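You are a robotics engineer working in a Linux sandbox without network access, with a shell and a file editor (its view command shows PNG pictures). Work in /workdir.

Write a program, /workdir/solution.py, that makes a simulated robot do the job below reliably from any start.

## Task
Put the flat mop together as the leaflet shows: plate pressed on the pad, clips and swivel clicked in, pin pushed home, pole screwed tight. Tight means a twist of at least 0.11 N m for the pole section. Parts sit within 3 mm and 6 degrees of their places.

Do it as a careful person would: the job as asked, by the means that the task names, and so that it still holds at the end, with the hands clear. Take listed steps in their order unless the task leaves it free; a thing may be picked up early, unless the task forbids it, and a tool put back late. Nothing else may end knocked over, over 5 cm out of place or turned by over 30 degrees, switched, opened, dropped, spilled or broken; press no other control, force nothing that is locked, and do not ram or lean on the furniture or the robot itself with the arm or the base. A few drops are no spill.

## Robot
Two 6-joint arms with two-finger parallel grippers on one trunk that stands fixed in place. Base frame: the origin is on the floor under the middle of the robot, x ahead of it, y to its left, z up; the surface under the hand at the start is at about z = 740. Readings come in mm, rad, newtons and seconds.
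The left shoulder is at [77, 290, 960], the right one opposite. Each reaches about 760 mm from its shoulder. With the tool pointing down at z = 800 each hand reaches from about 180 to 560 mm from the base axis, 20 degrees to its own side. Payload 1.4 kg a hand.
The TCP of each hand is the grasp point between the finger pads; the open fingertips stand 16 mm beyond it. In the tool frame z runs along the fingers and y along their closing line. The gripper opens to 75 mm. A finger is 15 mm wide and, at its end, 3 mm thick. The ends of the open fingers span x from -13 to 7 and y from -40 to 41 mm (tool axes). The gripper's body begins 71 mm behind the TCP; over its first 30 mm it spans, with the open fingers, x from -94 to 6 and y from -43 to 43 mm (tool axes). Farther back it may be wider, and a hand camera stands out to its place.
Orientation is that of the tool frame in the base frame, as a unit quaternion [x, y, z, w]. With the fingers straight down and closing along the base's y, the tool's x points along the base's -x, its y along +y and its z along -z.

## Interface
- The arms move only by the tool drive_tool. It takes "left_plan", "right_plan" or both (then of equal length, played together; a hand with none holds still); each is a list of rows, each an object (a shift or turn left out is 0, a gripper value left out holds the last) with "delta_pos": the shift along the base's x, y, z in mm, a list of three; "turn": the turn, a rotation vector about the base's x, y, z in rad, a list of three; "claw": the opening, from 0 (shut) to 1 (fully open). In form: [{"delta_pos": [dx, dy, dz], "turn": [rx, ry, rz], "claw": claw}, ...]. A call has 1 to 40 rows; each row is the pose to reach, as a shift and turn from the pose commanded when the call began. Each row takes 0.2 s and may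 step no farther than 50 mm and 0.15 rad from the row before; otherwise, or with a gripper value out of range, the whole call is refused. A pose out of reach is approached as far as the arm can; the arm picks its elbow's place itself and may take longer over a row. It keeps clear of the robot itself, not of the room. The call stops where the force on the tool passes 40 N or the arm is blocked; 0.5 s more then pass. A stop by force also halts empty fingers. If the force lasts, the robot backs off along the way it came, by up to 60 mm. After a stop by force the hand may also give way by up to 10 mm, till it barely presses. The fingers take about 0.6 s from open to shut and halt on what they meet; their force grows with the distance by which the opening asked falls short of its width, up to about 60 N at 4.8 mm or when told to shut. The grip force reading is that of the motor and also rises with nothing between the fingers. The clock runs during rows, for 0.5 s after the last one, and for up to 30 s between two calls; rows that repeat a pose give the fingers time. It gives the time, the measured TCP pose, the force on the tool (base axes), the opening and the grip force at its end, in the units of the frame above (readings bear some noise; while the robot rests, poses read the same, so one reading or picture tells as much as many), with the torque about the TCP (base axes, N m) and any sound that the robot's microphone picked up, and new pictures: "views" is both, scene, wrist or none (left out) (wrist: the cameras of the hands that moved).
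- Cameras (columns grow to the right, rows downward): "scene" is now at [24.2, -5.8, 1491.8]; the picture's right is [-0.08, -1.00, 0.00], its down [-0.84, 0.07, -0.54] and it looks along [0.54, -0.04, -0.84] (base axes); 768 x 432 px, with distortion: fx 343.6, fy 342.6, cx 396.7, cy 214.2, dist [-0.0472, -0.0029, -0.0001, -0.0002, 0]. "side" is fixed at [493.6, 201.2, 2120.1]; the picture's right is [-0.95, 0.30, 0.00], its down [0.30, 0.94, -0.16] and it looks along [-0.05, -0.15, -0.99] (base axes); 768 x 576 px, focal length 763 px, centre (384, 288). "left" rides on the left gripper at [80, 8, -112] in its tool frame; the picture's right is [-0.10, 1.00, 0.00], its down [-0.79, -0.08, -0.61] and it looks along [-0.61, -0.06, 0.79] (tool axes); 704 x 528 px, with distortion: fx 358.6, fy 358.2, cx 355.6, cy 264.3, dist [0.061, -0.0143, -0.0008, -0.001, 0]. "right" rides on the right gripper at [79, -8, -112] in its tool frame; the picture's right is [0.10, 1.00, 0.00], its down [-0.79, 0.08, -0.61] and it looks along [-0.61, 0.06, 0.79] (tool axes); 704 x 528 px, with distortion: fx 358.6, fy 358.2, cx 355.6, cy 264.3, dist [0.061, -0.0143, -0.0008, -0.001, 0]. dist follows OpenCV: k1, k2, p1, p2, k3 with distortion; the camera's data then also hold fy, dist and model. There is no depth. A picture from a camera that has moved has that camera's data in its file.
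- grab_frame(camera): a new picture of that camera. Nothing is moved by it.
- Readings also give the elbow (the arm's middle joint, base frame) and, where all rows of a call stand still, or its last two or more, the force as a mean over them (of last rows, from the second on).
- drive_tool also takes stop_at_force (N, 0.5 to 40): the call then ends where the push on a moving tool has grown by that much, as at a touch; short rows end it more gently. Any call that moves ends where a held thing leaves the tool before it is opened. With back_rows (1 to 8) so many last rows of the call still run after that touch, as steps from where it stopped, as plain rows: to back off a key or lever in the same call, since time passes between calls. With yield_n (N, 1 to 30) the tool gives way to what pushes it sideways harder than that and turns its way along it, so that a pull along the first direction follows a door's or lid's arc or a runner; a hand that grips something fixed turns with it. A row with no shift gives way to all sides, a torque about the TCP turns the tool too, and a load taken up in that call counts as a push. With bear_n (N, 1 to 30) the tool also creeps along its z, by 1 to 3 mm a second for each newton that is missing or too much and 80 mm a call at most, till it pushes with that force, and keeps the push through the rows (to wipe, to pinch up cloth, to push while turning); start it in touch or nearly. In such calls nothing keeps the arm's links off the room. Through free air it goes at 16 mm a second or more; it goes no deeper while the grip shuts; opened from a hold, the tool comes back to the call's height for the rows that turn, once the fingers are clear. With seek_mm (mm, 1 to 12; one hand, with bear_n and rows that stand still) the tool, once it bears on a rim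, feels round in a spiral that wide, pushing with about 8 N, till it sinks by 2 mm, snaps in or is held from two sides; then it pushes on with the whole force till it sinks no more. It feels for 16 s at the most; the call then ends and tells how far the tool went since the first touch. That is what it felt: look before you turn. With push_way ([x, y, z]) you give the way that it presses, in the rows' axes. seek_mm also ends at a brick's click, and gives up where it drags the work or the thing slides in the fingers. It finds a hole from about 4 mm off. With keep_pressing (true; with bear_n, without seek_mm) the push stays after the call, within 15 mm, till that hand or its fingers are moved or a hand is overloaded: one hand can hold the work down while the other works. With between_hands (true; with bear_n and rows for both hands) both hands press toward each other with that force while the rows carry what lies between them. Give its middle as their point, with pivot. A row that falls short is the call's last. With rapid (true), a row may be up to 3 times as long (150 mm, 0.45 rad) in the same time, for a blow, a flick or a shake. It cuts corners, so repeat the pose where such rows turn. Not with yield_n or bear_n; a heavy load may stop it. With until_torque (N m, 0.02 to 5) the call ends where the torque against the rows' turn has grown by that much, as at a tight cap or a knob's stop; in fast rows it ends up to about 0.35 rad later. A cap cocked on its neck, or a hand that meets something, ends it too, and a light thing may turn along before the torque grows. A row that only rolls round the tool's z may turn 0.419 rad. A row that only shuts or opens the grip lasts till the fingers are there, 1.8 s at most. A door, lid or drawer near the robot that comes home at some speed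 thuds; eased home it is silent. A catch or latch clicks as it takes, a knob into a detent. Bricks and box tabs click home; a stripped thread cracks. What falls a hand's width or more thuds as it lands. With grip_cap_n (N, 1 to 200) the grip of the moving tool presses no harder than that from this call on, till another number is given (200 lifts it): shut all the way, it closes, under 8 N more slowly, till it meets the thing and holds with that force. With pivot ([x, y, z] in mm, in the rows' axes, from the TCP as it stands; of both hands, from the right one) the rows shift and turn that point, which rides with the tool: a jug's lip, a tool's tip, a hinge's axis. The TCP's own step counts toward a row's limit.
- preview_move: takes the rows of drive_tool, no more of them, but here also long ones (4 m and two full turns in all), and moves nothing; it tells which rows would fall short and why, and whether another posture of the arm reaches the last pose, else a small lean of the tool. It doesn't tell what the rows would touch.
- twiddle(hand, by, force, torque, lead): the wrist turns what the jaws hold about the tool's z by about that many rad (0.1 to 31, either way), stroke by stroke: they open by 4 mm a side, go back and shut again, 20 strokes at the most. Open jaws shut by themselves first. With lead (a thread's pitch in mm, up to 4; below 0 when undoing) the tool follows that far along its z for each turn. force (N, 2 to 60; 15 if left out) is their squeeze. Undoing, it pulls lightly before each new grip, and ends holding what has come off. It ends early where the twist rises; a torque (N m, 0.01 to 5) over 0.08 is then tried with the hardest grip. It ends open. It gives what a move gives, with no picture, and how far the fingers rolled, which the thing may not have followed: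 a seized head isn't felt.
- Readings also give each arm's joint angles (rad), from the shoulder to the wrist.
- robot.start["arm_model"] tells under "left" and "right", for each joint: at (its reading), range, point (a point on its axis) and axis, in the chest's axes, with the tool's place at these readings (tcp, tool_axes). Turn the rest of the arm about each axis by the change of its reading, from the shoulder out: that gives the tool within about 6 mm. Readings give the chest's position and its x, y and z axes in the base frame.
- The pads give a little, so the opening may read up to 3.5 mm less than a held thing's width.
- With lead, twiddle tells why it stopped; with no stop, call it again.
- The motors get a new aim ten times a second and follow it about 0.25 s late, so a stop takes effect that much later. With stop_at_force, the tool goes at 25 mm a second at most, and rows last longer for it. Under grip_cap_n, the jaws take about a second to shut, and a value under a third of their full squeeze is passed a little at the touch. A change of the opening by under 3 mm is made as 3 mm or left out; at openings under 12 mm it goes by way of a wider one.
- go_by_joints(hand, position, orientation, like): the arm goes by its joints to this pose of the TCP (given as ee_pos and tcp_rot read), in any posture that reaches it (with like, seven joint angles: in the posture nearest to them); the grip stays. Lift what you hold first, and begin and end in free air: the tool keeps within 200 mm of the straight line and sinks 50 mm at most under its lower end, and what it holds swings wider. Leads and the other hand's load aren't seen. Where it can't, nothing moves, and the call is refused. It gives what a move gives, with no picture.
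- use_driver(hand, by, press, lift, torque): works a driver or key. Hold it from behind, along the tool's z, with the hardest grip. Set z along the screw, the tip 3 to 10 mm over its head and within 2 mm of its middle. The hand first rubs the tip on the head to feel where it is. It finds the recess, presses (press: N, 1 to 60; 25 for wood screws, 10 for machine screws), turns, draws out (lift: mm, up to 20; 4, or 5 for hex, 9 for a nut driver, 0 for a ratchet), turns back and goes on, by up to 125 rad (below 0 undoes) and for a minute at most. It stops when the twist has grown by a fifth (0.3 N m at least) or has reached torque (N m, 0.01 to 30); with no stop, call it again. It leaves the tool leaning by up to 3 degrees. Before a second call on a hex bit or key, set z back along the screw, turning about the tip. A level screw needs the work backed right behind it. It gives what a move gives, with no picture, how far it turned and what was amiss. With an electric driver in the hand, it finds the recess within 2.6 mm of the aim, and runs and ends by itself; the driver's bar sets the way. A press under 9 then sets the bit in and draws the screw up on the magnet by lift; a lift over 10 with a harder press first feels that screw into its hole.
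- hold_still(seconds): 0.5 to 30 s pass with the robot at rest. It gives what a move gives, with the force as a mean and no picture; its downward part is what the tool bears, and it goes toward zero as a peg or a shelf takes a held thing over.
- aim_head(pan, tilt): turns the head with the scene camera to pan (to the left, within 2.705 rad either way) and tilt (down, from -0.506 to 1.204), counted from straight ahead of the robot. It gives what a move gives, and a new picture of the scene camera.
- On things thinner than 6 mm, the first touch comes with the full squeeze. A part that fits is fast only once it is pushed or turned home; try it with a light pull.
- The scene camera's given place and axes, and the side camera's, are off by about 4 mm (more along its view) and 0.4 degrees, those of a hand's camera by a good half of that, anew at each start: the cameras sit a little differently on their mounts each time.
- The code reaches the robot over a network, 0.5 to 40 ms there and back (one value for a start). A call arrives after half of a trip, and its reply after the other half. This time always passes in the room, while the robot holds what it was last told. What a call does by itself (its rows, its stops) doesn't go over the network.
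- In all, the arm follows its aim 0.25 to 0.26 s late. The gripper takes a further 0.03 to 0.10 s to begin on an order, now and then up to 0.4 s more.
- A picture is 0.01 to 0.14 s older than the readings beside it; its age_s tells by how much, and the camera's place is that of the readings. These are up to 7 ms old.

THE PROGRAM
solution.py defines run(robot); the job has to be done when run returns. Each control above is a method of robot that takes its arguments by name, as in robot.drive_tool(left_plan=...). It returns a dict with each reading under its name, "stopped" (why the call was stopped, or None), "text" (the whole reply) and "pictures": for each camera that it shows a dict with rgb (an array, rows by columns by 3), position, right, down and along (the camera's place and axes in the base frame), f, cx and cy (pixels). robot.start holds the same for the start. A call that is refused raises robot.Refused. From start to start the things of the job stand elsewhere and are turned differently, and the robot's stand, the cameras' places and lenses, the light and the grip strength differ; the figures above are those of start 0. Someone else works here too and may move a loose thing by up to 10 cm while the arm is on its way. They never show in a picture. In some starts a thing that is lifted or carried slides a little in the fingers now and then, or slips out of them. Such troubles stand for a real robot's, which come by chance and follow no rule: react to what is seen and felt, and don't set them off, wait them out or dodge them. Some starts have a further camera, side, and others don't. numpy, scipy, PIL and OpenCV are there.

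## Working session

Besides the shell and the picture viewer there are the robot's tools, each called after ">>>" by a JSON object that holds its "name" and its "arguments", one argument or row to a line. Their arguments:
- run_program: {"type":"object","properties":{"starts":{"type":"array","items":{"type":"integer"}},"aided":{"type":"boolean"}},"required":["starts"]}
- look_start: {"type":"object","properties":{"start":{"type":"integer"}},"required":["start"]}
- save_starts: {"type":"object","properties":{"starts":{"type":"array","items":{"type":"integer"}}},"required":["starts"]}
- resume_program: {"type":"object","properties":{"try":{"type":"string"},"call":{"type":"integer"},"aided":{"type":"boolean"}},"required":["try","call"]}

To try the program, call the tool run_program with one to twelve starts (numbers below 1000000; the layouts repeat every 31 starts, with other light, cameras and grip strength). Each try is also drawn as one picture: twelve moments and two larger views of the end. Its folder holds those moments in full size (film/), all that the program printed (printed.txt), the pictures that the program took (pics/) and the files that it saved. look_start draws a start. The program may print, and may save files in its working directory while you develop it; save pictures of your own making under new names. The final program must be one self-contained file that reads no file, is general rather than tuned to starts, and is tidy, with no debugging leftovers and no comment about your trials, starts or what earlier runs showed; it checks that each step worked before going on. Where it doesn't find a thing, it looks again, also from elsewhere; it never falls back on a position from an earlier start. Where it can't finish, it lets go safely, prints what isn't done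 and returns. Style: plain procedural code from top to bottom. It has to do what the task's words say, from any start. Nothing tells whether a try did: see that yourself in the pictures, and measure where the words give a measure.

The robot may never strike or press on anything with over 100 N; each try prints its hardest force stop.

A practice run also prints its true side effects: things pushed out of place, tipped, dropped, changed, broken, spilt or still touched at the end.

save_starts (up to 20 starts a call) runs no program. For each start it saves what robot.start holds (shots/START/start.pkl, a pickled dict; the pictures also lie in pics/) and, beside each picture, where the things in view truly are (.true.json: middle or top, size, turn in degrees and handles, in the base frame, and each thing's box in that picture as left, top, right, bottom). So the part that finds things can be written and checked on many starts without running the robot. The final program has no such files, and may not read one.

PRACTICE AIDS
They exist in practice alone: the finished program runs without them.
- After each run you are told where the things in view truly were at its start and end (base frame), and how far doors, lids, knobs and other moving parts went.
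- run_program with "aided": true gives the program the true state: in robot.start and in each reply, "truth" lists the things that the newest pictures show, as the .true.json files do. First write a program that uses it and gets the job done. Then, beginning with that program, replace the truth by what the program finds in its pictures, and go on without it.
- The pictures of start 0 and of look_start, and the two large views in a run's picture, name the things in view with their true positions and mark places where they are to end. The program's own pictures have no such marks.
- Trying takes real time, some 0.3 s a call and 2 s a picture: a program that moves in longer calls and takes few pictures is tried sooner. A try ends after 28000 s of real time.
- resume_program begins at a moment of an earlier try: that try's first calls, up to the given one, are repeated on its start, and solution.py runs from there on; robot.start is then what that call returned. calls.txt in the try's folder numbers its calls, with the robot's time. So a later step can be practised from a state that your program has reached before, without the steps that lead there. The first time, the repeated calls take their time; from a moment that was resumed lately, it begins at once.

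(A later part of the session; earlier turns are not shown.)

```bash
cd /workdir; wc -l src/*.py; cat b.sh; cat src/j_steps.py
```

```text
   213 src/a_kin.py
   106 src/b_parts.py
    86 src/b_shapes.py
   222 src/c_plan.py
   194 src/d_vision.py
    40 src/e1.py
    43 src/e2.py
    32 src/e3.py
    35 src/e4.py
    26 src/e5.py
    43 src/e6.py
    33 src/e7.py
    70 src/e8.py
    32 src/e9.py
   249 src/e_robot.py
   211 src/f_see.py
   298 src/g_find.py
   190 src/h_grasp.py
   209 src/i_handle.py
   728 src/j_steps.py
    11 src/m1.py
   140 src/old_kin.py
    99 src/x_dev.py
    21 src/x_dog.py
    71 src/x_log.py
  3402 total
#!/bin/bash
cd /workdir; ./mk.sh a_kin b_shapes b_parts c_plan d_vision e_robot f_see g_find h_grasp i_handle j_steps x_dog x_log "$@"; python3 -m py_compile solution.py && python3 -m pyflakes solution.py 2>/dev/null | head


# ---------------------------------------------------------------- putting a held part into its seat

FORK_SEAT = pose(None, (0, 0, 3.5))
SEATS = {"clip": [pose(None, (s * SLOT_AT, 0, PLATE_TOP - 7.3)) for s in (1, -1)], "fork": [FORK_SEAT],
         "socket": [shifted(FORK_SEAT, (HOLE_AT - 14) * UP)],
         "pin": [pose(spin(2, a)) @ pose(None, (0, -13, 3.5 + HOLE_AT)) for a in (0, math.pi)],
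         "pole": [shifted(FORK_SEAT, (HOLE_AT + 70 - STUB) * UP)]}

# For each kind of part, in mm: how deep its seat is, how well it has to be lined up, how much may be left to go in the end,
# how far it may then be off the seat's line, and how far past the rim the pushes are aimed.
ENTRIES = {"clip": (8, 0.6, 5.5, 2.2, (9,)), "fork": (20.5, 0.6, 16.0, 2.2, (9, 22)), "socket": (26, 0.6, 2.0, 2.5, (9, 29, 34, 40)),
           "pin": (32, 0.8, 32.8, 1.4, (6,)), "pole": (26, 1.2, 17.0, 14.0, (10, 20))}
GAP, HOVER = 4.5, 32.0


def lose_mop():
    S["upset"].add("plate")
    raise Trouble("the mop isn't where it was seen")


def watch(hand, point, name, toward, distance, slope, room=22):
    """Bring the other hand's camera to see a point where this hand works. Tells whether it could."""
    S["busy"] = {hand}
    for _ in range(2):
        q, _ = viewpoint(OTHER[hand], point, name, distance, slope=slope, room=room, toward=toward)
        if q is not None:
            travel(OTHER[hand], q, 75.0)
            S["busy"].add(OTHER[hand])
            return True
    park(OTHER[hand])
    return False


def dismiss(hand):
    """Send the hand that has looked on back to its side."""
    park(OTHER[hand])
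    S["busy"].clear()


def onlooker_view(hand):
    """The other hand's view of the mop, or else the head's, brought into line with where the mop is thought to be."""
    view = dict(hand_view(OTHER[hand]) if OTHER[hand] in S["busy"] else head_view(), loose=belief(5, 1.2))
    fit([view], [body(mop_pieces(), S["at"]["plate"], belief(0.1, 0.01))], surroundings("plate", *S["seat"]), (24, 16, 10, 7, 5))
    return view


def sight_seat(hand, seat, earlier=(), strict=True):
    """Measure the held part against the mop, with the other hand's camera too if that is near. Gives the part's goal."""
    views, name = [hand_view(hand), *earlier], S["load"][hand][0]
    if OTHER[hand] in S["busy"]:
        views.append(onlooker_view(hand))
    mop = body(mop_pieces(), S["at"]["plate"], belief((2.5, 2.5, 2), (0.4, 0.4, 0.7)))
    held, mop = fit(views, [held_body(hand), mop], surroundings(name, "plate", *S["seat"]), (14, 10, 7, 5, 3, 2, 2))
    note('seat', name, round(held['score'], 2), round(mop['score'], 2), D(twist(inv(mop['T'] @ seat) @ held['T'], np.eye(4))), truly('plate', kind_of(name).replace('pole', 'section')))
    if strict and (mop["score"] < 0.3 or held["score"] < 0.25):
        raise Trouble(f"the {kind_of(name)} or the mop isn't where it should be")
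    note_grip(hand, held["T"])
    if mop["score"] > 0.3:
        put("plate", mop["T"])
    return S["at"]["plate"] @ seat


def short_of(name, goal):
    """How far a part still has to go into its seat, and how far it is off that line."""
    off, way = goal[:3, 3] - S["at"][name][:3, 3], way_in(name, goal)
    return off @ way, np.linalg.norm(off - (off @ way) * way)


def line_up(hand, target, gap, tolerance, bias):
    """Run up to a gap before a target, stroke after stroke, till the held part arrives in line. Gives the tool's pose and the bias."""
    name = S["load"][hand][0]
    T = tool_for(hand, shifted(target, -gap * way_in(name, target)))
    for k in range(10):
        lack = come_in(hand, T, way_in(name, target), 0, bias)
        note('stroke', k, (S['at'][name] - target)[:3, 3])
        if short_of(name, target)[1] < tolerance + 0.08 * k:
            break
        bias = bias + lack / min(k + (2.5 if bias.any() else 1.5), 3)
    return T, bias


def weave(hand, goal):
    """Bear lightly on what stops the held part and move it to and fro and round, wider and wider, till it sinks."""
    name, t = S["load"][hand][0], np.linspace(0, 2 * math.pi, 37)
    start = shifted(goal, short_of(name, goal)[0] * UP)
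    for size in (3.0, 6.0, 9.0):
        sway = pose(spin(2, 0.07 * np.sin(t)), size * np.column_stack([0.5 * np.sin(2 * t), np.sin(3 * t), 0 * t]))
        q, ok = joints_for(hand, tool_for(hand, start @ sway), 0.0)
        if not ok.all() or short_of(name, start)[0] < -3:
            break
        lead = give(hand, q[0], -3.5 * UP) + 0.8 * FRICTION * np.sign(np.diff(q, axis=0))
        send({hand: (np.vstack([timed(hand, q[:1] + lead[0], 9.0), q[2:] + lead[1:]]), None)})
        note('weave', size, (S['at'][name] - goal)[:3, 3], S['force'][hand])


def insert(hand, seat, goal, aim=sight_seat):
    """Bring the held part into its seat without force: measure, line up before the rim, go on, and see that it went in."""
    name, bias = S["load"][hand][0], np.zeros(6)
    depth, tolerance, most_left, most_aside, pushes = ENTRIES[kind_of(name)]
    way, across = way_in(name, goal), tool(hand)[:3, 1]
    for number in range(10):
        come_in(hand, tool_for(hand, shifted(goal, -(depth + 10) * way)), way, 0, bias)
        check_grip(hand)
        if number == 1 and OTHER[hand] not in S["busy"]:
            watch(hand, goal[:3, 3] - depth * way, name, across * np.sign(across @ (0.5, SIDE[hand], 0)), (160, 220), (22, 40), 30)
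        target = shifted(aim(hand, seat), np.cross(way, S["rng"].normal(0, min(1.0, 0.3 * max(0, number - 1)), 3)))
        T, bias = line_up(hand, target, depth + GAP, tolerance, bias)
        for start, end in zip((-GAP, *pushes), pushes):
            come_in(hand, T, way, GAP + end, bias, GAP + start)
            note('went on', (S['at'][name] - target)[:3, 3])
            goal = sight_seat(hand, seat)
            if name not in ("pin", "pole") and short_of(name, goal)[0] > max(most_left, depth - end + 5.5):
                weave(hand, goal)
                goal = sight_seat(hand, seat)
            left, aside = short_of(name, goal)
            if not 1 < left < depth - 2.5:
                break
        note('insert', name, number, round(left, 1), round(aside, 1), S['force'][hand])
        if left < most_left and aside < most_aside:
            return goal
    raise Trouble(f"the {kind_of(name)} doesn't go into its place")


def bring(name, seats, short=0.0):
    """Fetch a part and carry it to before one of its seats, wherever the mop then lies. Gives the hand and the seat."""
    lay_ready(ACROSS if kind_of(name) == "clip" else END_ON, 15 if name == "pole" else 4)
    seats, depth = [T for seat in seats for T in twins(name, seat)], ENTRIES[kind_of(name)][0] + POLE_SLIDE * (name == "pole")

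    def goals():
        return [shifted(T, -short * way_in(name, T)) for T in S["at"]["plate"] @ seats]

    hand, goal = fetch(name, goals, depth + 30 - short)
    seat = seats[np.abs(np.array(goals()) - goal).sum((1, 2)).argmin()]
    for _ in range(3):
        goal = S["at"]["plate"] @ seat
        carry(hand, shifted(goal, -(depth + 20) * way_in(name, goal)))
        if name == "pole" and watch(hand, apply(goal, 35 * UP), name, SIDE[hand] * EY, (200, 260), (25, 45), 35):
            found = spot_plate(hand_view(OTHER[hand]))
        else:
            found = spot_plate(hand_view(hand))
        put(name, tool(hand) @ S["load"][hand][1])
        if found and np.linalg.norm((S["at"]["plate"] @ seat - goal)[:3, 3]) < 8:
            return hand, seat
    lose_mop()


def leave_in(hand, seat):
    """Let go of a part that now sits on the mop."""
    S["seat"][S["load"][hand][0]] = seat
    settle_mop(2, 0.5)
    let_go(hand)


def look_in_seat(name, point):
    """Measure from two sides how a part sits on the mop. Gives its twist off its seat in the plate's axes, or None."""
    seat, lines, views = S["seat"][name], [], []
    for side in (1, -1, 0):
        toward = side * S["at"]["plate"][:3, 0] + 0.4 * EX
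        view = len(views) < 2 and close_view(name, apply(S["at"]["plate"] @ seat, point), (170, 230), (22, 45), lines, toward)
        result = view and spot_plate(view)
        if result:
            views.append(dict(view, T=inv(result["T"]) @ view["T"]))
    if not views:
        lose_mop()
    plate = S["at"]["plate"]
    views = [dict(view, T=plate @ view["T"], loose=belief(1, 0.2)) for view in views]
    bodies = [body([(form_of(name), np.eye(4))], plate @ seat, belief(5, 4)), body(mop_pieces(name), plate, belief(0.1, 0.02))]
    part = fit(views, bodies, surroundings("plate", *S["seat"]), (14, 10, 7, 5, 3, 2, 2))[0]
    note('in seat', name, len(views), round(part['score'], 2), round(part['count']), D(twist(inv(plate) @ part['T'], seat)), truly('plate', kind_of(name).replace('pole', 'section')))
    return twist(inv(plate) @ part["T"], seat) if part["score"] > 0.35 else None


def unseat(name, steps):
    """A part has turned out not to be in its seat: it is a loose thing again, and these steps are to be done anew."""
    del S["seat"][name]
    S["upset"].add(name)
    S["done"] -= set(steps)
    raise Trouble(f"the {kind_of(name)} isn't in its place")


# ---------------------------------------------------------------- the steps of the leaflet


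def prepare():
    """Find the table and the things on it, and learn the arms' errors."""
    for pan in (0.0, 0.5, -0.5):
        call("aim_head", pan=pan, tilt=1.0)
        view = head_view()
        if not pan:
            find_table(view)
        matches = survey(view, [name for name in THINGS if name not in S["at"]])
        note('survey', {name: round(m, 2) for name, m in matches.items()})
        if "plate" in S["at"]:
            break
    else:
        hunt("plate")
    if pan:
        call("aim_head", pan=0.0, tilt=1.0)
    plate_may_have_moved(2.0, 0.5)
    for hand in HANDS:
        calibrate(hand)
    for name in PARTS:
        if name not in S["at"]:
            hunt(name)


def clear_off(name, room):
    """Move the small parts aside that lie on the plate or the pad or right beside it."""
    for part in SMALL_PARTS:
        points = apply(inv(S["at"][name]), apply(S["at"][part], form_of(part)["core"]))
        if (np.abs(points[:, :2]) < np.add(corners_of(name).max(0)[:2], room)).all(1).any():
            move_aside(part)


def pad_views(hand, pad):
    """Views of the held plate over the pad, from both sides of the end that the other hand can get at."""
    end, views = pad[:3, 0] * np.sign(pad[1, 0] * SIDE[OTHER[hand]]), []
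    for side in (-0.8, 0.8):
        if watch(hand, pad[:3, 3] + 125 * end + 15 * UP, "plate", side * EX - end, (220, 300), (35, 55), 30) or (side > 0 and not views):
            views.append(dict(onlooker_view(hand), loose=belief(4, 0.6)))
    return views


def sight_pad(hand, views):
    """Measure the held plate against the pad under it. Gives the plate's goal."""
    pad = body([(FORMS["pad"], np.eye(4))], S["at"]["pad"], belief((4, 4, 1.5), (0.3, 0.3, 1.5)))
    plate, pad = fit([hand_view(hand), *views], [held_body(hand), pad], surroundings("plate", "pad"), (16, 12, 9, 7, 5, 3, 2, 2))
    note('pad', len(views), round(plate['score'], 2), round(pad['score'], 2), round(pad['count']), D(twist(plate['T'], nearest_twin('plate', shifted(pad['T'], 9 * UP), plate['T']))), truly('pad', 'plate'))
    if plate["score"] < 0.35 or pad["score"] < 0.3:
        raise Trouble("the plate or the pad isn't where it should be")
    note_grip(hand, plate["T"])
    put("pad", pad["T"])
    return nearest_twin("plate", shifted(pad["T"], PAD_TOP * UP), plate["T"])


def pad_hangs_on(views):
    """Tell whether the pad's border shows all round the lifted plate."""
    border = np.vstack([samples((-170, s * 51, 0), (170, s * 51, 0), 6) for s in (1, -1)]
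                       + [samples((s * 168.5, -45, 0), (s * 168.5, 45, 0), 3) for s in (1, -1)])
    tints = []
    for view in views:
        image = np.where(silhouette(view, ["plate"], 1) | (view["free"] == 0), np.nan, tint(view["rgb"]))
        pixels = project(view, apply(S["at"]["plate"], border))[None].astype(np.float32)
        tints += [value for value in cv2.remap(image, pixels, None, cv2.INTER_NEAREST, borderValue=np.nan)[0] if np.isfinite(value)]
    note('lifted', len(tints), tints and np.percentile(tints, (10, 20, 50, 90)), truly('pad', 'plate'))
    return len(tints) > 10 and np.percentile(tints, 20) > 0.04


def land_plate(hand, goal, onlooker):
    """Line the plate up over the pad, as a camera that has stood still sees it, and bring it down till it just touches."""
    bias, still = np.zeros(6), onlooker.get("hand") == OTHER[hand] and OTHER[hand] in S["busy"]
    for gap in (9.0, GAP, GAP, GAP, GAP, GAP):
        T, bias = line_up(hand, goal, gap, 0.55 if gap == GAP else 1.2, bias)
        check_load(hand)
        if still:
            view = dict(hand_view(OTHER[hand]), T=onlooker["T"])
            seen = fit_one(view, FORMS["plate"], S["at"]["plate"], belief((3, 3, 0.3), (0.15, 0.15, 0.3)), surroundings("plate"))
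            note('landing', gap, round(seen['score'], 2), D(twist(seen['T'], S['at']['plate'])), D(twist(seen['T'], goal)), truly('pad', 'plate'))
            if seen["score"] > 0.4:
                note_grip(hand, seen["T"])
        left, aside = short_of("plate", goal)
        if gap == GAP and aside < 0.9 and left < GAP + 2:
            break
    come_in(hand, T, -UP, left + 1, bias, 0)
    note('went on', left, (S['at']['plate'] - goal)[:3, 3])


def lay_plate():
    """Set the plate on the pad and press it, till the pad comes up with it."""
    if "pad" not in S["seat"]:
        clear_off("plate", 8)
        clear_off("pad", 12)
        if np.linalg.norm((S["at"]["plate"] - S["at"]["pad"])[:2, 3]) > 60:
            inspect("pad")
    hand, goal = fetch("plate", lambda: twins("plate", shifted(level(S["at"]["pad"], TABLE), PAD_TOP * UP)))
    carry(hand, shifted(goal, HOVER * UP))
    for force in (26, 32, 36, 36, None):
        come_in(hand, tool_for(hand, shifted(goal, HOVER * UP)), -UP)
        check_load(hand)
        views = pad_views(hand, goal)
        if "pad" in S["seat"]:
            if pad_hangs_on(views):
                return dismiss(hand)
            del S["seat"]["pad"]
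            put("pad", shifted(goal, -PAD_TOP * UP))
        if force:
            goal = sight_pad(hand, views)
< truncated lines 319-425 >
...oints_for(hand, T, 0.1)
    above, ok_above = joints_for(hand, shifted(T, 25 * UP), 0.05)
    T, q, above, along = (a[ok & ok_above] for a in (T, q, above, along))
    in_view = shows(hand, T, point)
    share = bearable(hand, q, force)
    leant = q + share[:, None] * (tip_slopes(hand, q) @ force) / STIFFNESS / 1000
    holding = share * (0.58 * HOLD + BRACE) * (1 - along / 175)
    order = np.argsort(-holding + 2 * ~in_view + 99 * ((leant < Q_LOW) | (leant > Q_HIGH)).any(1))
    for best in np.array_split(order, len(order) // 300 + 1):
        for postures, skip, least in ((q, ("plate",), 10), (above, (), 10), (q, (), -2)):
            best = best[clearance(hand, postures[best], 0.0, skip=skip, alone=True) > least] if len(best) else best
        for postures, theirs in itertools.product((leant, q, above), sweep):
            best = best[arm_gaps(hand, *arm_balls(hand, postures[best], hand_balls(hand, 0.0)), theirs) > 10] if len(best) else best
        if len(best):
            break
    else:
        raise Trouble("no room to hold the mop down")
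    note('hold', holding[best[0]], in_view[best[0]], 0, along[best[0]], np.degrees(q[best[0]]).round())
    S["busy"].update(HANDS)
    set_grip(hand, 0.0)
    travel(hand, above[best[0]])
    come_in(hand, T[best[0]], -UP, 5.0)
    rest = tool(hand)
    press((hand, rest, -10 * UP))
    return rest


def refit_load(hand, views, angles, slides):
    """Fit a held part that may have turned between the fingers and slid along its own axis. Tells how well it is met."""
    name, tips, fits = S["load"][hand][0], apply(tool(hand), 7 * UP), []
    for angle, slid in itertools.product(angles, slides):
        T = turned(shifted(S["at"][name], -slid * S["at"][name][:3, 2]), math.radians(angle) * tool(hand)[:3, 1], tips)
        prior = about(tips - T[:3, 3], belief((1.5, 1.5, 1.5 + 0.2 * max(slides)), 5, T[:3, :3]))
        result = fit([dict(view) for view in views], [body([(form_of(name), np.eye(4))], T, prior)], surroundings(name),
                     (20, 14, 10, 7, 5, 3, 2, 2))[0]
        fits.append(dict(result, merit=result["score"] - 0.002 * abs(angle) - 0.001 * slid))
    best = max(fits, key=lambda result: result["merit"])
    note('refit', name, len(views), round(best['score'], 2), round(best['count']), D(twist(best['T'], S['at'][name])), truly('section', 'pin'))
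    if best["score"] > 0.4:
        note_grip(hand, best["T"])
    return best["score"]


def sight_pin(hand, seat):
    """Measure the held pin against the mop, with the other hand's camera from the side."""
    goal = sight_seat(hand, seat)
    across = S["at"]["plate"][:3, 0]
    if watch(hand, apply(S["at"]["pin"], 20 * EY), "pin", across * np.sign(across @ (0.5, SIDE[hand], 0)), (150, 210), (15, 40), 30):
        refit_load(hand, [hand_view(hand), dict(onlooker_view(hand), loose=belief(1.5, 0.4))], range(-12, 13, 6), (0,))
        goal = sight_seat(hand, seat)
    return goal


def pin_seat():
    """The pin's seat on the side where it sticks, and how far it is from home."""
    seat = min(SEATS["pin"], key=lambda T: np.linalg.norm((T - S["seat"]["pin"])[:3, 3]))
    return seat, -(inv(seat) @ S["seat"]["pin"])[1, 3]


def measure_pin():
    off = look_in_seat("pin", -12 * EY)
    if off is None or np.linalg.norm(np.cross(off[:3], EY)) > 6:
        unseat("pin", ())
    S["seat"]["pin"] = shifted(S["seat"]["pin"], off[1] * EY)
    put("plate", S["at"]["plate"])
    return pin_seat()[1]


def grasp_in_seat(name, opening):
    """Take hold of a part that sticks in the mop. Gives the hand."""
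    costs = goal_costs(name, [S["at"][name]], 10)
    hand = min(HANDS, key=lambda hand: costs[hand][0].min())
    local = S["seat"][name] @ GRASPS[name]["T"][costs[hand][0].argmin()]
    if not np.isfinite(costs[hand][0].min()) or not approach(hand, "plate", local, opening):
        raise Trouble(f"the {name} can't be taken where it sticks")
    set_grip(hand, 0.0)
    return hand


def lean_on_pin(hand, seat, rest, force, ramp):
    """Push the held pin while the other hand bears down and against it. Tells whether it is worth pushing harder."""
    goal = S["at"]["plate"] @ seat
    way = goal[:3, 1]
    pressed = press((hand, tool_for(hand, shifted(goal, -short_of("pin", goal)[0] * way)), force * way),
                    (OTHER[hand], rest, -min(HOLD, 10 + 1.5 * force) * UP - min(BRACE, 0.7 * force) * way), ramp=ramp)
    left, aside = short_of("pin", sight_seat(hand, seat, strict=False))
    note('press', force, S['force'][hand], S['force'][OTHER[hand]])
    return pressed and left > 15 and aside < 4


def push_pin(hand, seat):
    """Put the held pin into its hole and push it about halfway in. Gives the pose of the hand that holds the mop meanwhile."""
    goal = sight_pin(hand, seat)
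    way = goal[:3, 1]
    sweep = [leaning(hand, tool_for(hand, shifted(goal, -left * way)), force * way) for left, force in ((60, 0), (30, 0), (14, 0), (22, 20))]
    rest = hold_down(OTHER[hand], sweep, goal[:3, 3] - 5 * way, way)
    if short_of("pin", goal)[0] > 31:
        insert(hand, seat, goal)
    for force in range(5, 25, 2):
        if not lean_on_pin(hand, seat, rest, force, 4):
            break
    lean_on_pin(hand, seat, rest, 1, 8)
    return rest


def start_pin():
    """Get the pin so far in that the fingers can span its head and the fork. Once it sticks it is left there, come what may."""
    if "pin" in S["seat"]:
        hand, seat = grasp_in_seat("pin", 38.0), pin_seat()[0]
        del S["seat"]["pin"]
        S["load"][hand], S["width"][hand] = ("pin", inv(tool(hand)) @ S["at"]["pin"]), 16
    else:
        hand, seat = bring("pin", SEATS["pin"], 12)
    try:
        rest = push_pin(hand, seat)
    finally:
        left, aside = short_of("pin", S["at"]["plate"] @ seat)
        if left < 28.5 and aside < 6:
            S["seat"]["pin"], S["load"][hand] = seat @ pose(None, (0, -left, 0)), None
    if S["load"][hand]:
        slide(hand, shifted(tool(hand), -15 * S["at"]["pin"][:3, 1]), free=False)
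        raise Trouble("the pin doesn't go in")
    let_go(hand)
    press((OTHER[hand], rest, 0 * UP), ramp=6)
    slide(OTHER[hand], shifted(tool(OTHER[hand]), 35 * UP), free=False)
    settle_mop(2, 0.5)
    dismiss(hand)


def squeeze_pose(seat, left):
    """A hand and a tool pose (in the plate's frame) whose fingers close on the pin's head and the fork's far cheek.

    For the last part of the way they keep beside the hole, where the pin's tip comes out.
    """
    way, choices = (S["at"]["plate"] @ seat)[:3, 1], []
    for hand, slant, flip in itertools.product(HANDS, np.radians(np.r_[-56:-15:4, 16:57:4]), (0, math.pi)):
        R = spin(1, slant) @ spin(2, flip) @ TOOL_DOWN
        local = pose(seat[:3, :3] @ R, apply(seat, (0, (5 - left) / 2, 0) - R @ (1, 0, 21.3 if left < 18 else 11)))
        T = S["at"]["plate"] @ local
        q, ok = joints_for(hand, np.array([T, shifted(T, -STANDOFF * T[:3, 2]), shifted(T, left / 2 * way)]), 0.05)
        if ok.all() and min(clearance(hand, q[:2], min(75, 58 + left), alone=True).min(),
                            clearance(hand, q[2], 47.0, skip=("pin", "fork"), alone=True)[0]) > 0.5:
            margin = np.minimum(q[0] - Q_LOW, Q_HIGH - q[0])
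            choices.append((2 * np.exp(-margin / 0.15).sum() + 4 * abs(abs(slant) - 0.65) + 0.5 * S["rng"].random(), hand, local))
    if not choices:
        lay_ready(END_ON, 1)
        raise Trouble("no room to push the pin home")
    return min(choices, key=lambda choice: choice[0])[1:]


def squeeze_pin():
    """Push the pin on by closing the fingers on its head and the fork. Gives how wide they then stand."""
    seat, left = pin_seat()
    hand, local = squeeze_pose(seat, left)
    if not approach(hand, "plate", local, min(75, 58 + left)):
        lose_mop()
    for cap in (14, 22, 30, 42):
        set_grip(hand, 0.0, grip_cap_n=cap)
        note('cap', cap, S['opening'][hand], S['sounds'])
    width = S["opening"][hand]
    if width > 44:
        S["seat"]["pin"] = shifted(S["seat"]["pin"], seat[:3, 1] * (left - max(0, width - 46.8)))
    set_grip(hand, min(75, max(62, width + 12)), grip_cap_n=200)
    slide(hand, shifted(tool(hand), -STANDOFF * tool(hand)[:3, 2]))
    settle_mop(6, 1)
    return width


def push_pin_home():
    width = 75.0
    for _ in range(7):
        left = measure_pin() if "pin" in S["seat"] else np.inf
        if left < 3 and 44 < width < 47.8:
            return
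        if left > 24:
            start_pin()
        else:
            width = squeeze_pin()
    raise Trouble("the pin isn't home")


def sight_pole(hand, seat):
    """Measure the pole's end against the socket, with the other hand's camera from two sides."""
    goal, views = S["at"]["plate"] @ seat, []
    gap = short_of("pole", goal)[0]
    for side, toward in enumerate((SIDE[hand] * EY, EX)):
        if watch(hand, apply(goal, (17 + gap / 2) * UP), "pole", toward, (115 + gap, 165 + gap), (20, 35), 35) or (side and not views):
            views.append(dict(onlooker_view(hand), loose=belief(1.5, 0.4)))
    if refit_load(hand, views, range(-16, 17, 4), (0, 17, 34, 51)) < 0.5:
        raise Trouble("the pole doesn't sit well in the fingers")
    return sight_seat(hand, seat, [dict(view, loose=belief(5, 1.2)) for view in views[:len(views) - (OTHER[hand] in S["busy"])]])


def start_pole():
    """Stand the pole in the socket, on its thread; the hand keeps hold of it."""
    hand, seat = bring("pole", SEATS["pole"])
    goal = insert(hand, seat, sight_pole(hand, seat), sight_pole)
    S["seat"]["pole"], S["load"][hand], S["screwing"] = shifted(seat, short_of("pole", goal)[0] * UP), None, hand
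    dismiss(hand)


def arc(hand, T, point, angle):
    """The postures in which the tool goes round a point by an angle, as far as it can."""
    q, ok = joints_for(hand, orbit(T, point, np.linspace(0, angle, math.ceil(abs(angle) / 0.06) + 1)), 0.06)
    return q[:np.cumprod(ok).sum()]


def swing(hand, path, force):
    rows = led(hand, path) + [give(hand, q, force) for q in path]
    send({hand: (np.vstack([timed(hand, rows[:1], 20.0), rows[1:], rows[-1]]), None)}, force.any())


def mop_from_above(T):
    """Where the head's camera has the mop, starting from a pose."""
    return fit([head_view()], [body(mop_pieces("pole"), T, belief((8, 8, 3), (0.5, 0.5, 5)))], surroundings("plate", *S["seat"]), (5, 5, 5, 4, 3, 2, 2))[0]["T"]


def grasp_pole():
    """Take hold of the pole where it stands in the socket. Gives the hand."""
    inspect("plate")
    costs = goal_costs("pole", [S["at"]["pole"]], 10)
    hand = min(HANDS, key=lambda hand: costs[hand][0].min())
    if not np.isfinite(costs[hand][0].min()) or not approach(hand, "pole", GRASPS["pole"]["T"][costs[hand][0].argmin()], 52.0):
        raise Trouble("the pole can't be taken where it stands")
    set_grip(hand, 0.0)
    return hand


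def screw_pole():
    """Turn the pole stroke by stroke, a little at a time, till the twist rises or the mop turns along."""
    hand = S.pop("screwing", None) or grasp_pole()
    T, point = tool(hand), apply(S["at"]["plate"], SEATS["pole"][0][:3, 3])
    T = shifted(T, (point - apply(T, 7 * UP)) * (1, 1, 0))
    seen, twists = mop_from_above(S["at"]["plate"]), [0.0, 0.0]
    for stroke in range(16):
        path = arc(hand, T, point, 2.3)
        if len(path) < 10:
            raise Trouble("no room to turn the pole")
        for k in range(1, len(path), 3):
            swing(hand, path[k:k + 3], -3 * UP)
            twists.append(S["torque"][hand][2])
            note('turn', stroke, k, twists[-1], S['force'][hand], round(tool(hand)[2, 3], 1), S['sounds'][-1:])
            tight = np.mean(twists[-3:]) > TIGHT
            if tight:
                break
        press((hand, tool(hand), 0 * UP))
        set_grip(hand, 52.0)
        now = mop_from_above(seen)
        moved, seen = twist(now, seen) * (1, 1, 0, 0, 0, 1), now
        note('stroke', stroke, D(moved), truly('section', 'socket', 'plate'))
        put("plate", nudged(S["at"]["plate"], moved))
        if tight or moved[5] < -0.1:
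            break
        T, point = shifted(T, moved[:3]), point + moved[:3]
        swing(hand, arc(hand, T, point, 2.3)[::-2], 0 * UP)
        come_in(hand, T, T[:3, 2])
        set_grip(hand, 0.0)
        if not 16 < S["opening"][hand] < 31:
            raise Trouble("the fingers have missed the pole")
    else:
        raise Trouble("the pole doesn't get tight")
    slide(hand, shifted(tool(hand), -60 * tool(hand)[:3, 2]))
    S["seat"]["pole"] = shifted(S["seat"]["pole"], UP * (SEATS["pole"][0] - S["seat"]["pole"])[2, 3])
    settle_mop(5, 2)
    if check_pole() > 2.5:
        raise Trouble("the pole isn't screwed home")


def check_pole():
    """See that the pole stands in the socket. Gives how far it is from home."""
    off = look_in_seat("pole", 35 * UP)
    if off is None:
        unseat("pole", ("pole stood in the socket",))
    S["seat"]["pole"] = shifted(S["seat"]["pole"], off[2] * UP)
    put("plate", S["at"]["plate"])
    return (S["seat"]["pole"] - SEATS["pole"][0])[2, 3]


TIGHT = 0.16
STEPS = {"things found": prepare, "plate pressed on the pad": lay_plate, "first clip clicked in": lambda: click_in("clip1"),
         "second clip clicked in": lambda: click_in("clip2"), "fork clicked in": lambda: click_in("fork"),
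         "socket set in the fork": set_socket, "pin pushed home": push_pin_home, "pole stood in the socket": start_pole,
         "pole screwed tight": screw_pole}


def withdraw():
    """Get both hands out of the work, with nothing left in them, and park them."""
    S["busy"].clear()
    S.pop("screwing", None)
    for hand in sorted(HANDS, key=lambda hand: S["load"][hand] is not None):
        back_off(hand)
    for hand in HANDS:
        park(hand)


def recover():
    withdraw()
    if "things found" in S["done"]:
        look_round()
    if S["seat"] and "plate" in S["upset"]:
        inspect("plate")
    if "socket" in S["seat"] and "pin" not in S["seat"]:
        check_socket()
    if "pole" in S["seat"]:
        check_pole()


def run(robot):
    begin(robot)
    clear_the_view()
    failures, troubled = dict.fromkeys(STEPS, 0), False
    for _ in range(50):
        step = next((step for step in STEPS if step not in S["done"]), None)
        if step is None or failures[step] >= 8:
            break
        try:
            if troubled:
                recover()
            troubled = False
            note('STEP', step)
            STEPS[step]()
            S["done"].add(step)
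            S["busy"].clear()
        except Trouble as trouble:
            note('TROUBLE', trouble)
            failures[step] += 1
            troubled = True
    try:
        withdraw()
    except Trouble as trouble:
        print("The hands could not be taken clear:", trouble)
    missing = [step for step in STEPS if step not in S["done"]]
    print("Not done: " + ", ".join(missing) if missing else "The mop is put together.")
```

```bash
cd /workdir; sed -n 255,372p src/j_steps.py; cat src/i_handle.py
```

```text
        T, bias = line_up(hand, goal, gap, 0.55 if gap == GAP else 1.2, bias)
        check_load(hand)
        if still:
            view = dict(hand_view(OTHER[hand]), T=onlooker["T"])
            seen = fit_one(view, FORMS["plate"], S["at"]["plate"], belief((3, 3, 0.3), (0.15, 0.15, 0.3)), surroundings("plate"))
            note('landing', gap, round(seen['score'], 2), D(twist(seen['T'], S['at']['plate'])), D(twist(seen['T'], goal)), truly('pad', 'plate'))
            if seen["score"] > 0.4:
                note_grip(hand, seen["T"])
        left, aside = short_of("plate", goal)
        if gap == GAP and aside < 0.9 and left < GAP + 2:
            break
    come_in(hand, T, -UP, left + 1, bias, 0)
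    note('went on', left, (S['at']['plate'] - goal)[:3, 3])


def lay_plate():
    """Set the plate on the pad and press it, till the pad comes up with it."""
    if "pad" not in S["seat"]:
        clear_off("plate", 8)
        clear_off("pad", 12)
        if np.linalg.norm((S["at"]["plate"] - S["at"]["pad"])[:2, 3]) > 60:
            inspect("pad")
    hand, goal = fetch("plate", lambda: twins("plate", shifted(level(S["at"]["pad"], TABLE), PAD_TOP * UP)))
    carry(hand, shifted(goal, HOVER * UP))
    for force in (26, 32, 36, 36, None):
        come_in(hand, tool_for(hand, shifted(goal, HOVER * UP)), -UP)
        check_load(hand)
        views = pad_views(hand, goal)
        if "pad" in S["seat"]:
            if pad_hangs_on(views):
                return dismiss(hand)
            del S["seat"]["pad"]
            put("pad", shifted(goal, -PAD_TOP * UP))
        if force:
            goal = sight_pad(hand, views)
            land_plate(hand, goal, views[-1])
            T, S["seat"]["pad"] = tool(hand), pose(None, -PAD_TOP * UP)
            press((hand, T, -force * UP), ramp=6)
            press((hand, T, 0 * UP), ramp=8)
            slide(hand, shifted(T, 20 * UP), free=False)
    raise Trouble("the pad doesn't stick to the plate")


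def bench_cost(places, bench):
    """How awkward it is for the next steps to have the mop lie at these places."""
    turn = wrap(np.arctan2(places[:, 1, 0], places[:, 0, 0]) - heading(bench), math.pi)
    return (np.linalg.norm((places[:, :2, 3] - bench[:2, 3]) / (50, 55), axis=1) ** 2 + (turn / (0.13 if bench is END_ON else 0.3)) ** 2
            + 0.6 * mop_room_cost(places, ("plate", "pad")))


def lay_ready(bench, slack):
    """Set the mop down as near to a pose as there is room for, unless it lies well enough."""
    places = np.array([pose(spin(2, a + half) @ bench[:3, :3], bench[:3, 3] + (x, y, 0)) for x in range(-45, 136, 15)
                       for y in range(-140, 101, 20) for a in (-0.3, -0.15, 0, 0.15, 0.3, 0.6) for half in (0, math.pi)])
    for _ in range(3):
        cost, hand = bench_cost(places, bench), holder_of("plate")
        if hand is None:
            inspect("plate")
            well = plate_lies_flat() and bench_cost(S["at"]["plate"][None], bench)[0] <= cost.min() + slack
            if well or not any(wanted.any() for wanted in pick_costs("plate")[1].values()):
                return
            hand, _ = fetch("plate", lambda: twins("plate", places[cost.argmin()]))
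        cost += 0.2 * np.abs(wrap(np.arctan2(places[:, 1, 0], places[:, 0, 0]) - heading(S["at"]["plate"])))
        T = tool_for(hand, places)
        for poses in (T, shifted(T, 25 * UP), shifted(T, -STANDOFF * T[:, :3, 2])):
            cost[~joints_for(hand, poses, 0.07)[1]] = np.inf
        note('bench', places[cost.argmin()][:3, 3], np.degrees(heading(places[cost.argmin()])), cost.min())
        set_down(hand, places[cost.argmin()] if np.isfinite(cost.min()) else level(S["at"]["plate"], plate_height()))


def clicked():
    heard = re.findall("snap|click|pop", " ".join(S["sounds"]))
    return bool(heard) and heard[-1] != "pop"


def push_till_click(hand):
    """Push down harder and harder, and at last rocking, till there is a click. Tells whether there was."""
    T = tool(hand)
    for force, rock in ((6, 0), (11, 0), (15, 0), (19, 0), (24, 0), (29, 0), (29, 0.2), (29, -0.2), (34, 0)):
        if not clicked():
            press((hand, T, -force * UP, rock * T[:3, 1]))
            note('press', force, S['force'][hand], S['sounds'])
    press((hand, T, -2 * UP), ramp=6)
    return clicked()


def tips_on(R, points):
    """The tool's poses, turned like this, in which its shut fingertips touch a level top at these points."""
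    return pose(R, points - R @ (1, 0, 15) + UP * (5.6 * np.abs(R[..., 2, :1]) + 2.8 * np.abs(R[..., 2, 1:2])))


def click_in(name):
    """Push a clip or the fork into its seat till it clicks. A clip that won't is pressed on its top with the fingertips."""
    taken = [seat[:3, 3] for seat in S["seat"].values()]
    hand, seat = bring(name, [T for T in SEATS[kind_of(name)] if all(np.linalg.norm(T[:3, 3] - p) > 1 for p in taken)])
    S["sounds"].clear()
    insert(hand, seat, S["at"]["plate"] @ seat)
    dismiss(hand)
    if not push_till_click(hand) and name == "fork":
        raise Trouble("the fork doesn't click")
    leave_in(hand, seat)
    if not clicked() and name != "fork":
        set_grip(hand, 0.0)
        come_in(hand, tips_on(tool(hand)[:3, :3], apply(S["at"][name], 23 * UP)), -UP, 4.0)
        push_till_click(hand)
        slide(hand, shifted(tool(hand), 35 * UP), free=False)
    if not clicked():
        unseat(name, ())


def set_socket():
    hand, seat = bring("socket", SEATS["socket"])
    insert(hand, seat, S["at"]["plate"] @ seat)
    dismiss(hand)
    leave_in(hand, seat)
    check_socket()




# ---------------------------------------------------------------- taking, carrying and setting down


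def about(offset, prior):
    """A belief about a point at this offset from a thing's origin, as a belief about the thing."""
    lever = np.eye(6)
    lever[:3, 3:] = -skew(offset)
    return lever.T @ prior @ lever


def grip_prior(hand, name):
    """How surely a held thing sits where it is thought to: it turns about the fingertips."""
    return about((apply(tool(hand), 7 * UP) - S["at"][name][:3, 3]) * (name != "plate"),
                 belief((1.5, 0.7, 1.5), (3, 3, 3) if name in ("socket", "pole") else (1.2, 3, 1.2), tool(hand)[:3, :3]))


def held_body(hand):
    name = S["load"][hand][0]
    return body(mop_pieces() if name == "plate" else [(form_of(name), np.eye(4))], S["at"][name], grip_prior(hand, name))


def note_grip(hand, T):
    S["load"][hand] = (S["load"][hand][0], inv(tool(hand)) @ T)
    put(S["load"][hand][0], T)


def holds(hand):
    return -5 < S["opening"][hand] - S["width"][hand] < 2.5


def check_grip(hand):
    if not holds(hand):
        raise Trouble(f"the {hand} hand doesn't hold the {kind_of(S['load'][hand][0])}")


def check_load(hand):
    """See how a part sits in the fingers. Of the pole, the hand's own camera sees only the bare tube."""
    check_grip(hand)
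    name, held = S["load"][hand][0], held_body(hand)
    if name == "pole":
        return
    views, others = [hand_view(hand)], surroundings(name, *(S["seat"] if name == "plate" else ()))
    result = fit(views, [held], others, (14, 10, 7, 5, 3, 2, 2))[0]
    for _ in range(8):
        if result["score"] < 0.55:
            start = nudged(held["T"], S["rng"].multivariate_normal(np.zeros(6), 8 * np.linalg.inv(held["prior"])))
            again = fit(views, [dict(held, prior=held["prior"] / 16, start=start)], others, (20, 14, 10, 7, 5, 3, 2, 2))[0]
            result = again if again["score"] > result["score"] + 0.08 else result
    note('load', name, round(result['score'], 2), round(result['count']), D(twist(inv(tool(hand)) @ result['T'], S['load'][hand][1])))
    if result["score"] < 0.3:
        raise Trouble(f"the {kind_of(name)} doesn't sit well in the fingers")
    note_grip(hand, result["T"])


def approach(hand, name, G, opening):
    """Bring the open fingers to a pose on a thing, looking at it on the way. Tells whether it lay as it had seemed to."""
    T, bias = S["at"][name] @ G, np.zeros(6)
    travel(hand, posture(hand, shifted(T, -STANDOFF * T[:3, 2])), opening)
    for standoff in (0.0,) if name == "pole" else (16.0, 0.0):
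        result = spot(hand_view(hand), name)
        d = twist(result["T"] @ G, T) if result else np.full(6, np.inf)
        if np.linalg.norm(d[:3]) > 14 or np.linalg.norm(d[3:]) > 0.2:
            S["seen"].discard(name)
            slide(hand, shifted(T, -STANDOFF * T[:3, 2]))
            return False
        put(name, result["T"])
        T = result["T"] @ G
        lowest = apply(T, [(x, y * (opening - SPARE) / 2, 15) for x in (-4.6, 6.6) for y in (-1, 1)])[:, 2].min()
        T = shifted(T, UP * max(0, floor_under(name, result["T"]) + 2.5 - lowest))
        bias += come_in(hand, shifted(T, -standoff * T[:3, 2]), T[:3, 2], 0, bias) / (1.3 if standoff else 2.0)
    if miss(hand, T) > 2.0:
        come_in(hand, T, T[:3, 2], 0, bias)
    note('at grasp', D(twist(tool(hand), T)))
    return True


def take(hand, name, grasp):
    """Pick a part up. Tells whether it lay as it had seemed to."""
    G, width = (GRASPS[kind_of(name)][key][grasp] for key in ("T", "width"))
    if not approach(hand, name, G, open_for(width)):
        return False
    set_grip(hand, 0.0)
    grip = inv(tool(hand)) @ S["at"][name]
    grip[1, 3] -= (grip @ G)[1, 3]
    S["load"][hand], S["width"][hand] = (name, grip), width
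    S["seen"].discard(name)
    check_grip(hand)
    slide(hand, shifted(tool(hand), UP * (36 + POLE_SLIDE if name == "pole" else 22)), free=False)
    check_load(hand)
    return True


def tool_for(hand, place):
    return place @ inv(S["load"][hand][1])


def carry(hand, place):
    """Bring the held part to a place in the air, and see whether it still sits in the fingers as it did."""
    for _ in range(2):
        travel(hand, posture(hand, tool_for(hand, place)))
        check_load(hand)
        if miss(hand, tool_for(hand, place)) < 10:
            break


def let_go(hand):
    """Open the fingers without dragging the part and back the hand off."""
    load, S["load"][hand] = S["load"][hand], None
    if load and load[0] == "plate":
        settle_mop(5, 2)
    set_grip(hand, min(75.0, S["opening"][hand] + 18))
    T = tool(hand)
    slide(hand, shifted(T, -STANDOFF * T[:3, 2]))


def settle_mop(mm=3.0, degrees=0.7):
    put("plate", level(S["at"]["plate"], plate_height()))
    plate_may_have_moved(mm, degrees)


def set_down(hand, place):
    name = S["load"][hand][0]
    carry(hand, shifted(place, 22 * UP))
    come_in(hand, tool_for(hand, place), -UP, 3.0)
    note('set down', name, D(twist(S['at'][name], place)))
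    let_go(hand)
    put(name, resting(name, place[:3, :3], apply(S["at"][name], middle_of(name))) if name != "plate" else S["at"][name])
    S["seen"].add(name)
    if not spot(hand_view(hand), name):
        S["upset"].add(name)
        S["seen"].discard(name)


def fetch(name, goals, depth=STANDOFF):
    """Take a part so that it can go to one of its goals, setting it down to take it anew if need be."""
    for _ in range(8):
        if name not in S["seen"]:
            inspect(name)
        hand, grasp, place, last = plan(name, goals(), depth)
        note('plan', name, hand, 'final' if last else 'relay', GRASPS[kind_of(name)]['width'][grasp], 'tilts', np.degrees([tool_tilts(name, S['at'][name])[grasp], tool_tilts(name, place)[grasp]]), place[:3, 3])
        if take(hand, name, grasp):
            if last:
                return hand, place
            set_down(hand, place)
    raise Trouble(f"no good grasp on the {kind_of(name)}")


def move_aside(name):
    inspect(name)
    here, good = pick_costs(name)
    cost, hand, grasp, place = cheapest(here, by_relay(name, {}, [np.eye(3)], good))
    if not np.isfinite(cost):
        cost, hand, grasp, place = cheapest(here, by_relay(name, {}, rests_of(name), good))
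    if not np.isfinite(cost) or not take(hand, name, grasp):
        raise Trouble(f"the {kind_of(name)} can't be moved aside")
    set_down(hand, place)


def put_away(hand):
    """Lay down what a hand holds at a free place: the pole on its side, other things turned as they are."""
    name, T = S["load"][hand][0], S["at"][S["load"][hand][0]]
    R = T[:3, :3] if name != "plate" else spin(2, heading(T))
    if name == "pole":
        up = unit(np.cross(T[:3, 2], tool(hand)[:3, 1]))
        R = frame(-up * np.sign(up @ tool(hand)[:3, 2]), T[:3, 2]).T @ R
    if name == "plate":
        places = np.array([pose(spin(2, a) @ R, (x, y, plate_height())) for x in range(240, 600, 20) for y in range(-300, 301, 30) for a in (-0.3, 0, 0.3)])
        cost = mop_room_cost(places, ("plate",)) + np.linalg.norm(places[:, :3, 3] - T[:3, 3], axis=1) / 100
        places = places[np.argsort(cost)[:np.isfinite(cost).sum()]]
    else:
        places = [resting(name, spin(2, a) @ R, point) for point, _ in free_spots(name) for a in sorted(np.arange(-3, 3.2, 0.4), key=abs)]
    for place in places:
        q, ok = joints_for(hand, tool_for(hand, shifted(place, np.outer((2, 30), UP))), 0.1)
        if (ok.all() and clearance(hand, q, open_for(S["width"][hand]), skip=(name,), alone=True).min() > 0
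                and clearance(hand, q, 0.0, S["load"][hand], floor=TABLE - 30, alone=True).min() > 8
                and table_margin(apply(place, corners_of(name))).min() > (40 if name == "pole" else 0)):
            travel(hand, q[1])
            break
    else:
        place = resting(name, T[:3, :3], apply(T, middle_of(name)))
    slide(hand, tool_for(hand, place), 4.0, free=False)
    let_go(hand)


def back_off(hand):
    """Get a hand out of the work after a trouble; what it has lost or can't use is left to be found anew."""
    if parked(hand):
        return
    press((hand, tool(hand), 0 * UP), ramp=8)
    if S["load"][hand]:
        name = S["load"][hand][0]
        S["upset"].add(name)
        if holds(hand):
            slide(hand, shifted(tool(hand), 32 * UP), free=False)
            put_away(hand)
        S["load"][hand] = None
        if name == "plate":
            settle_mop(30, 10)
        else:
            put(name, resting(name, rest_like(name, S["at"][name]), apply(S["at"][name], middle_of(name))))
    set_grip(hand, min(75.0, S["opening"][hand] + 18 * (S["opening"][hand] > 3)), grip_cap_n=200)
    T = tool(hand)
    for way in (-T[:3, 2], UP, unit(EX + UP), EX):
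        try:
            return slide(hand, shifted(T, 40 * way), free=False)
        except Trouble:
            pass
```

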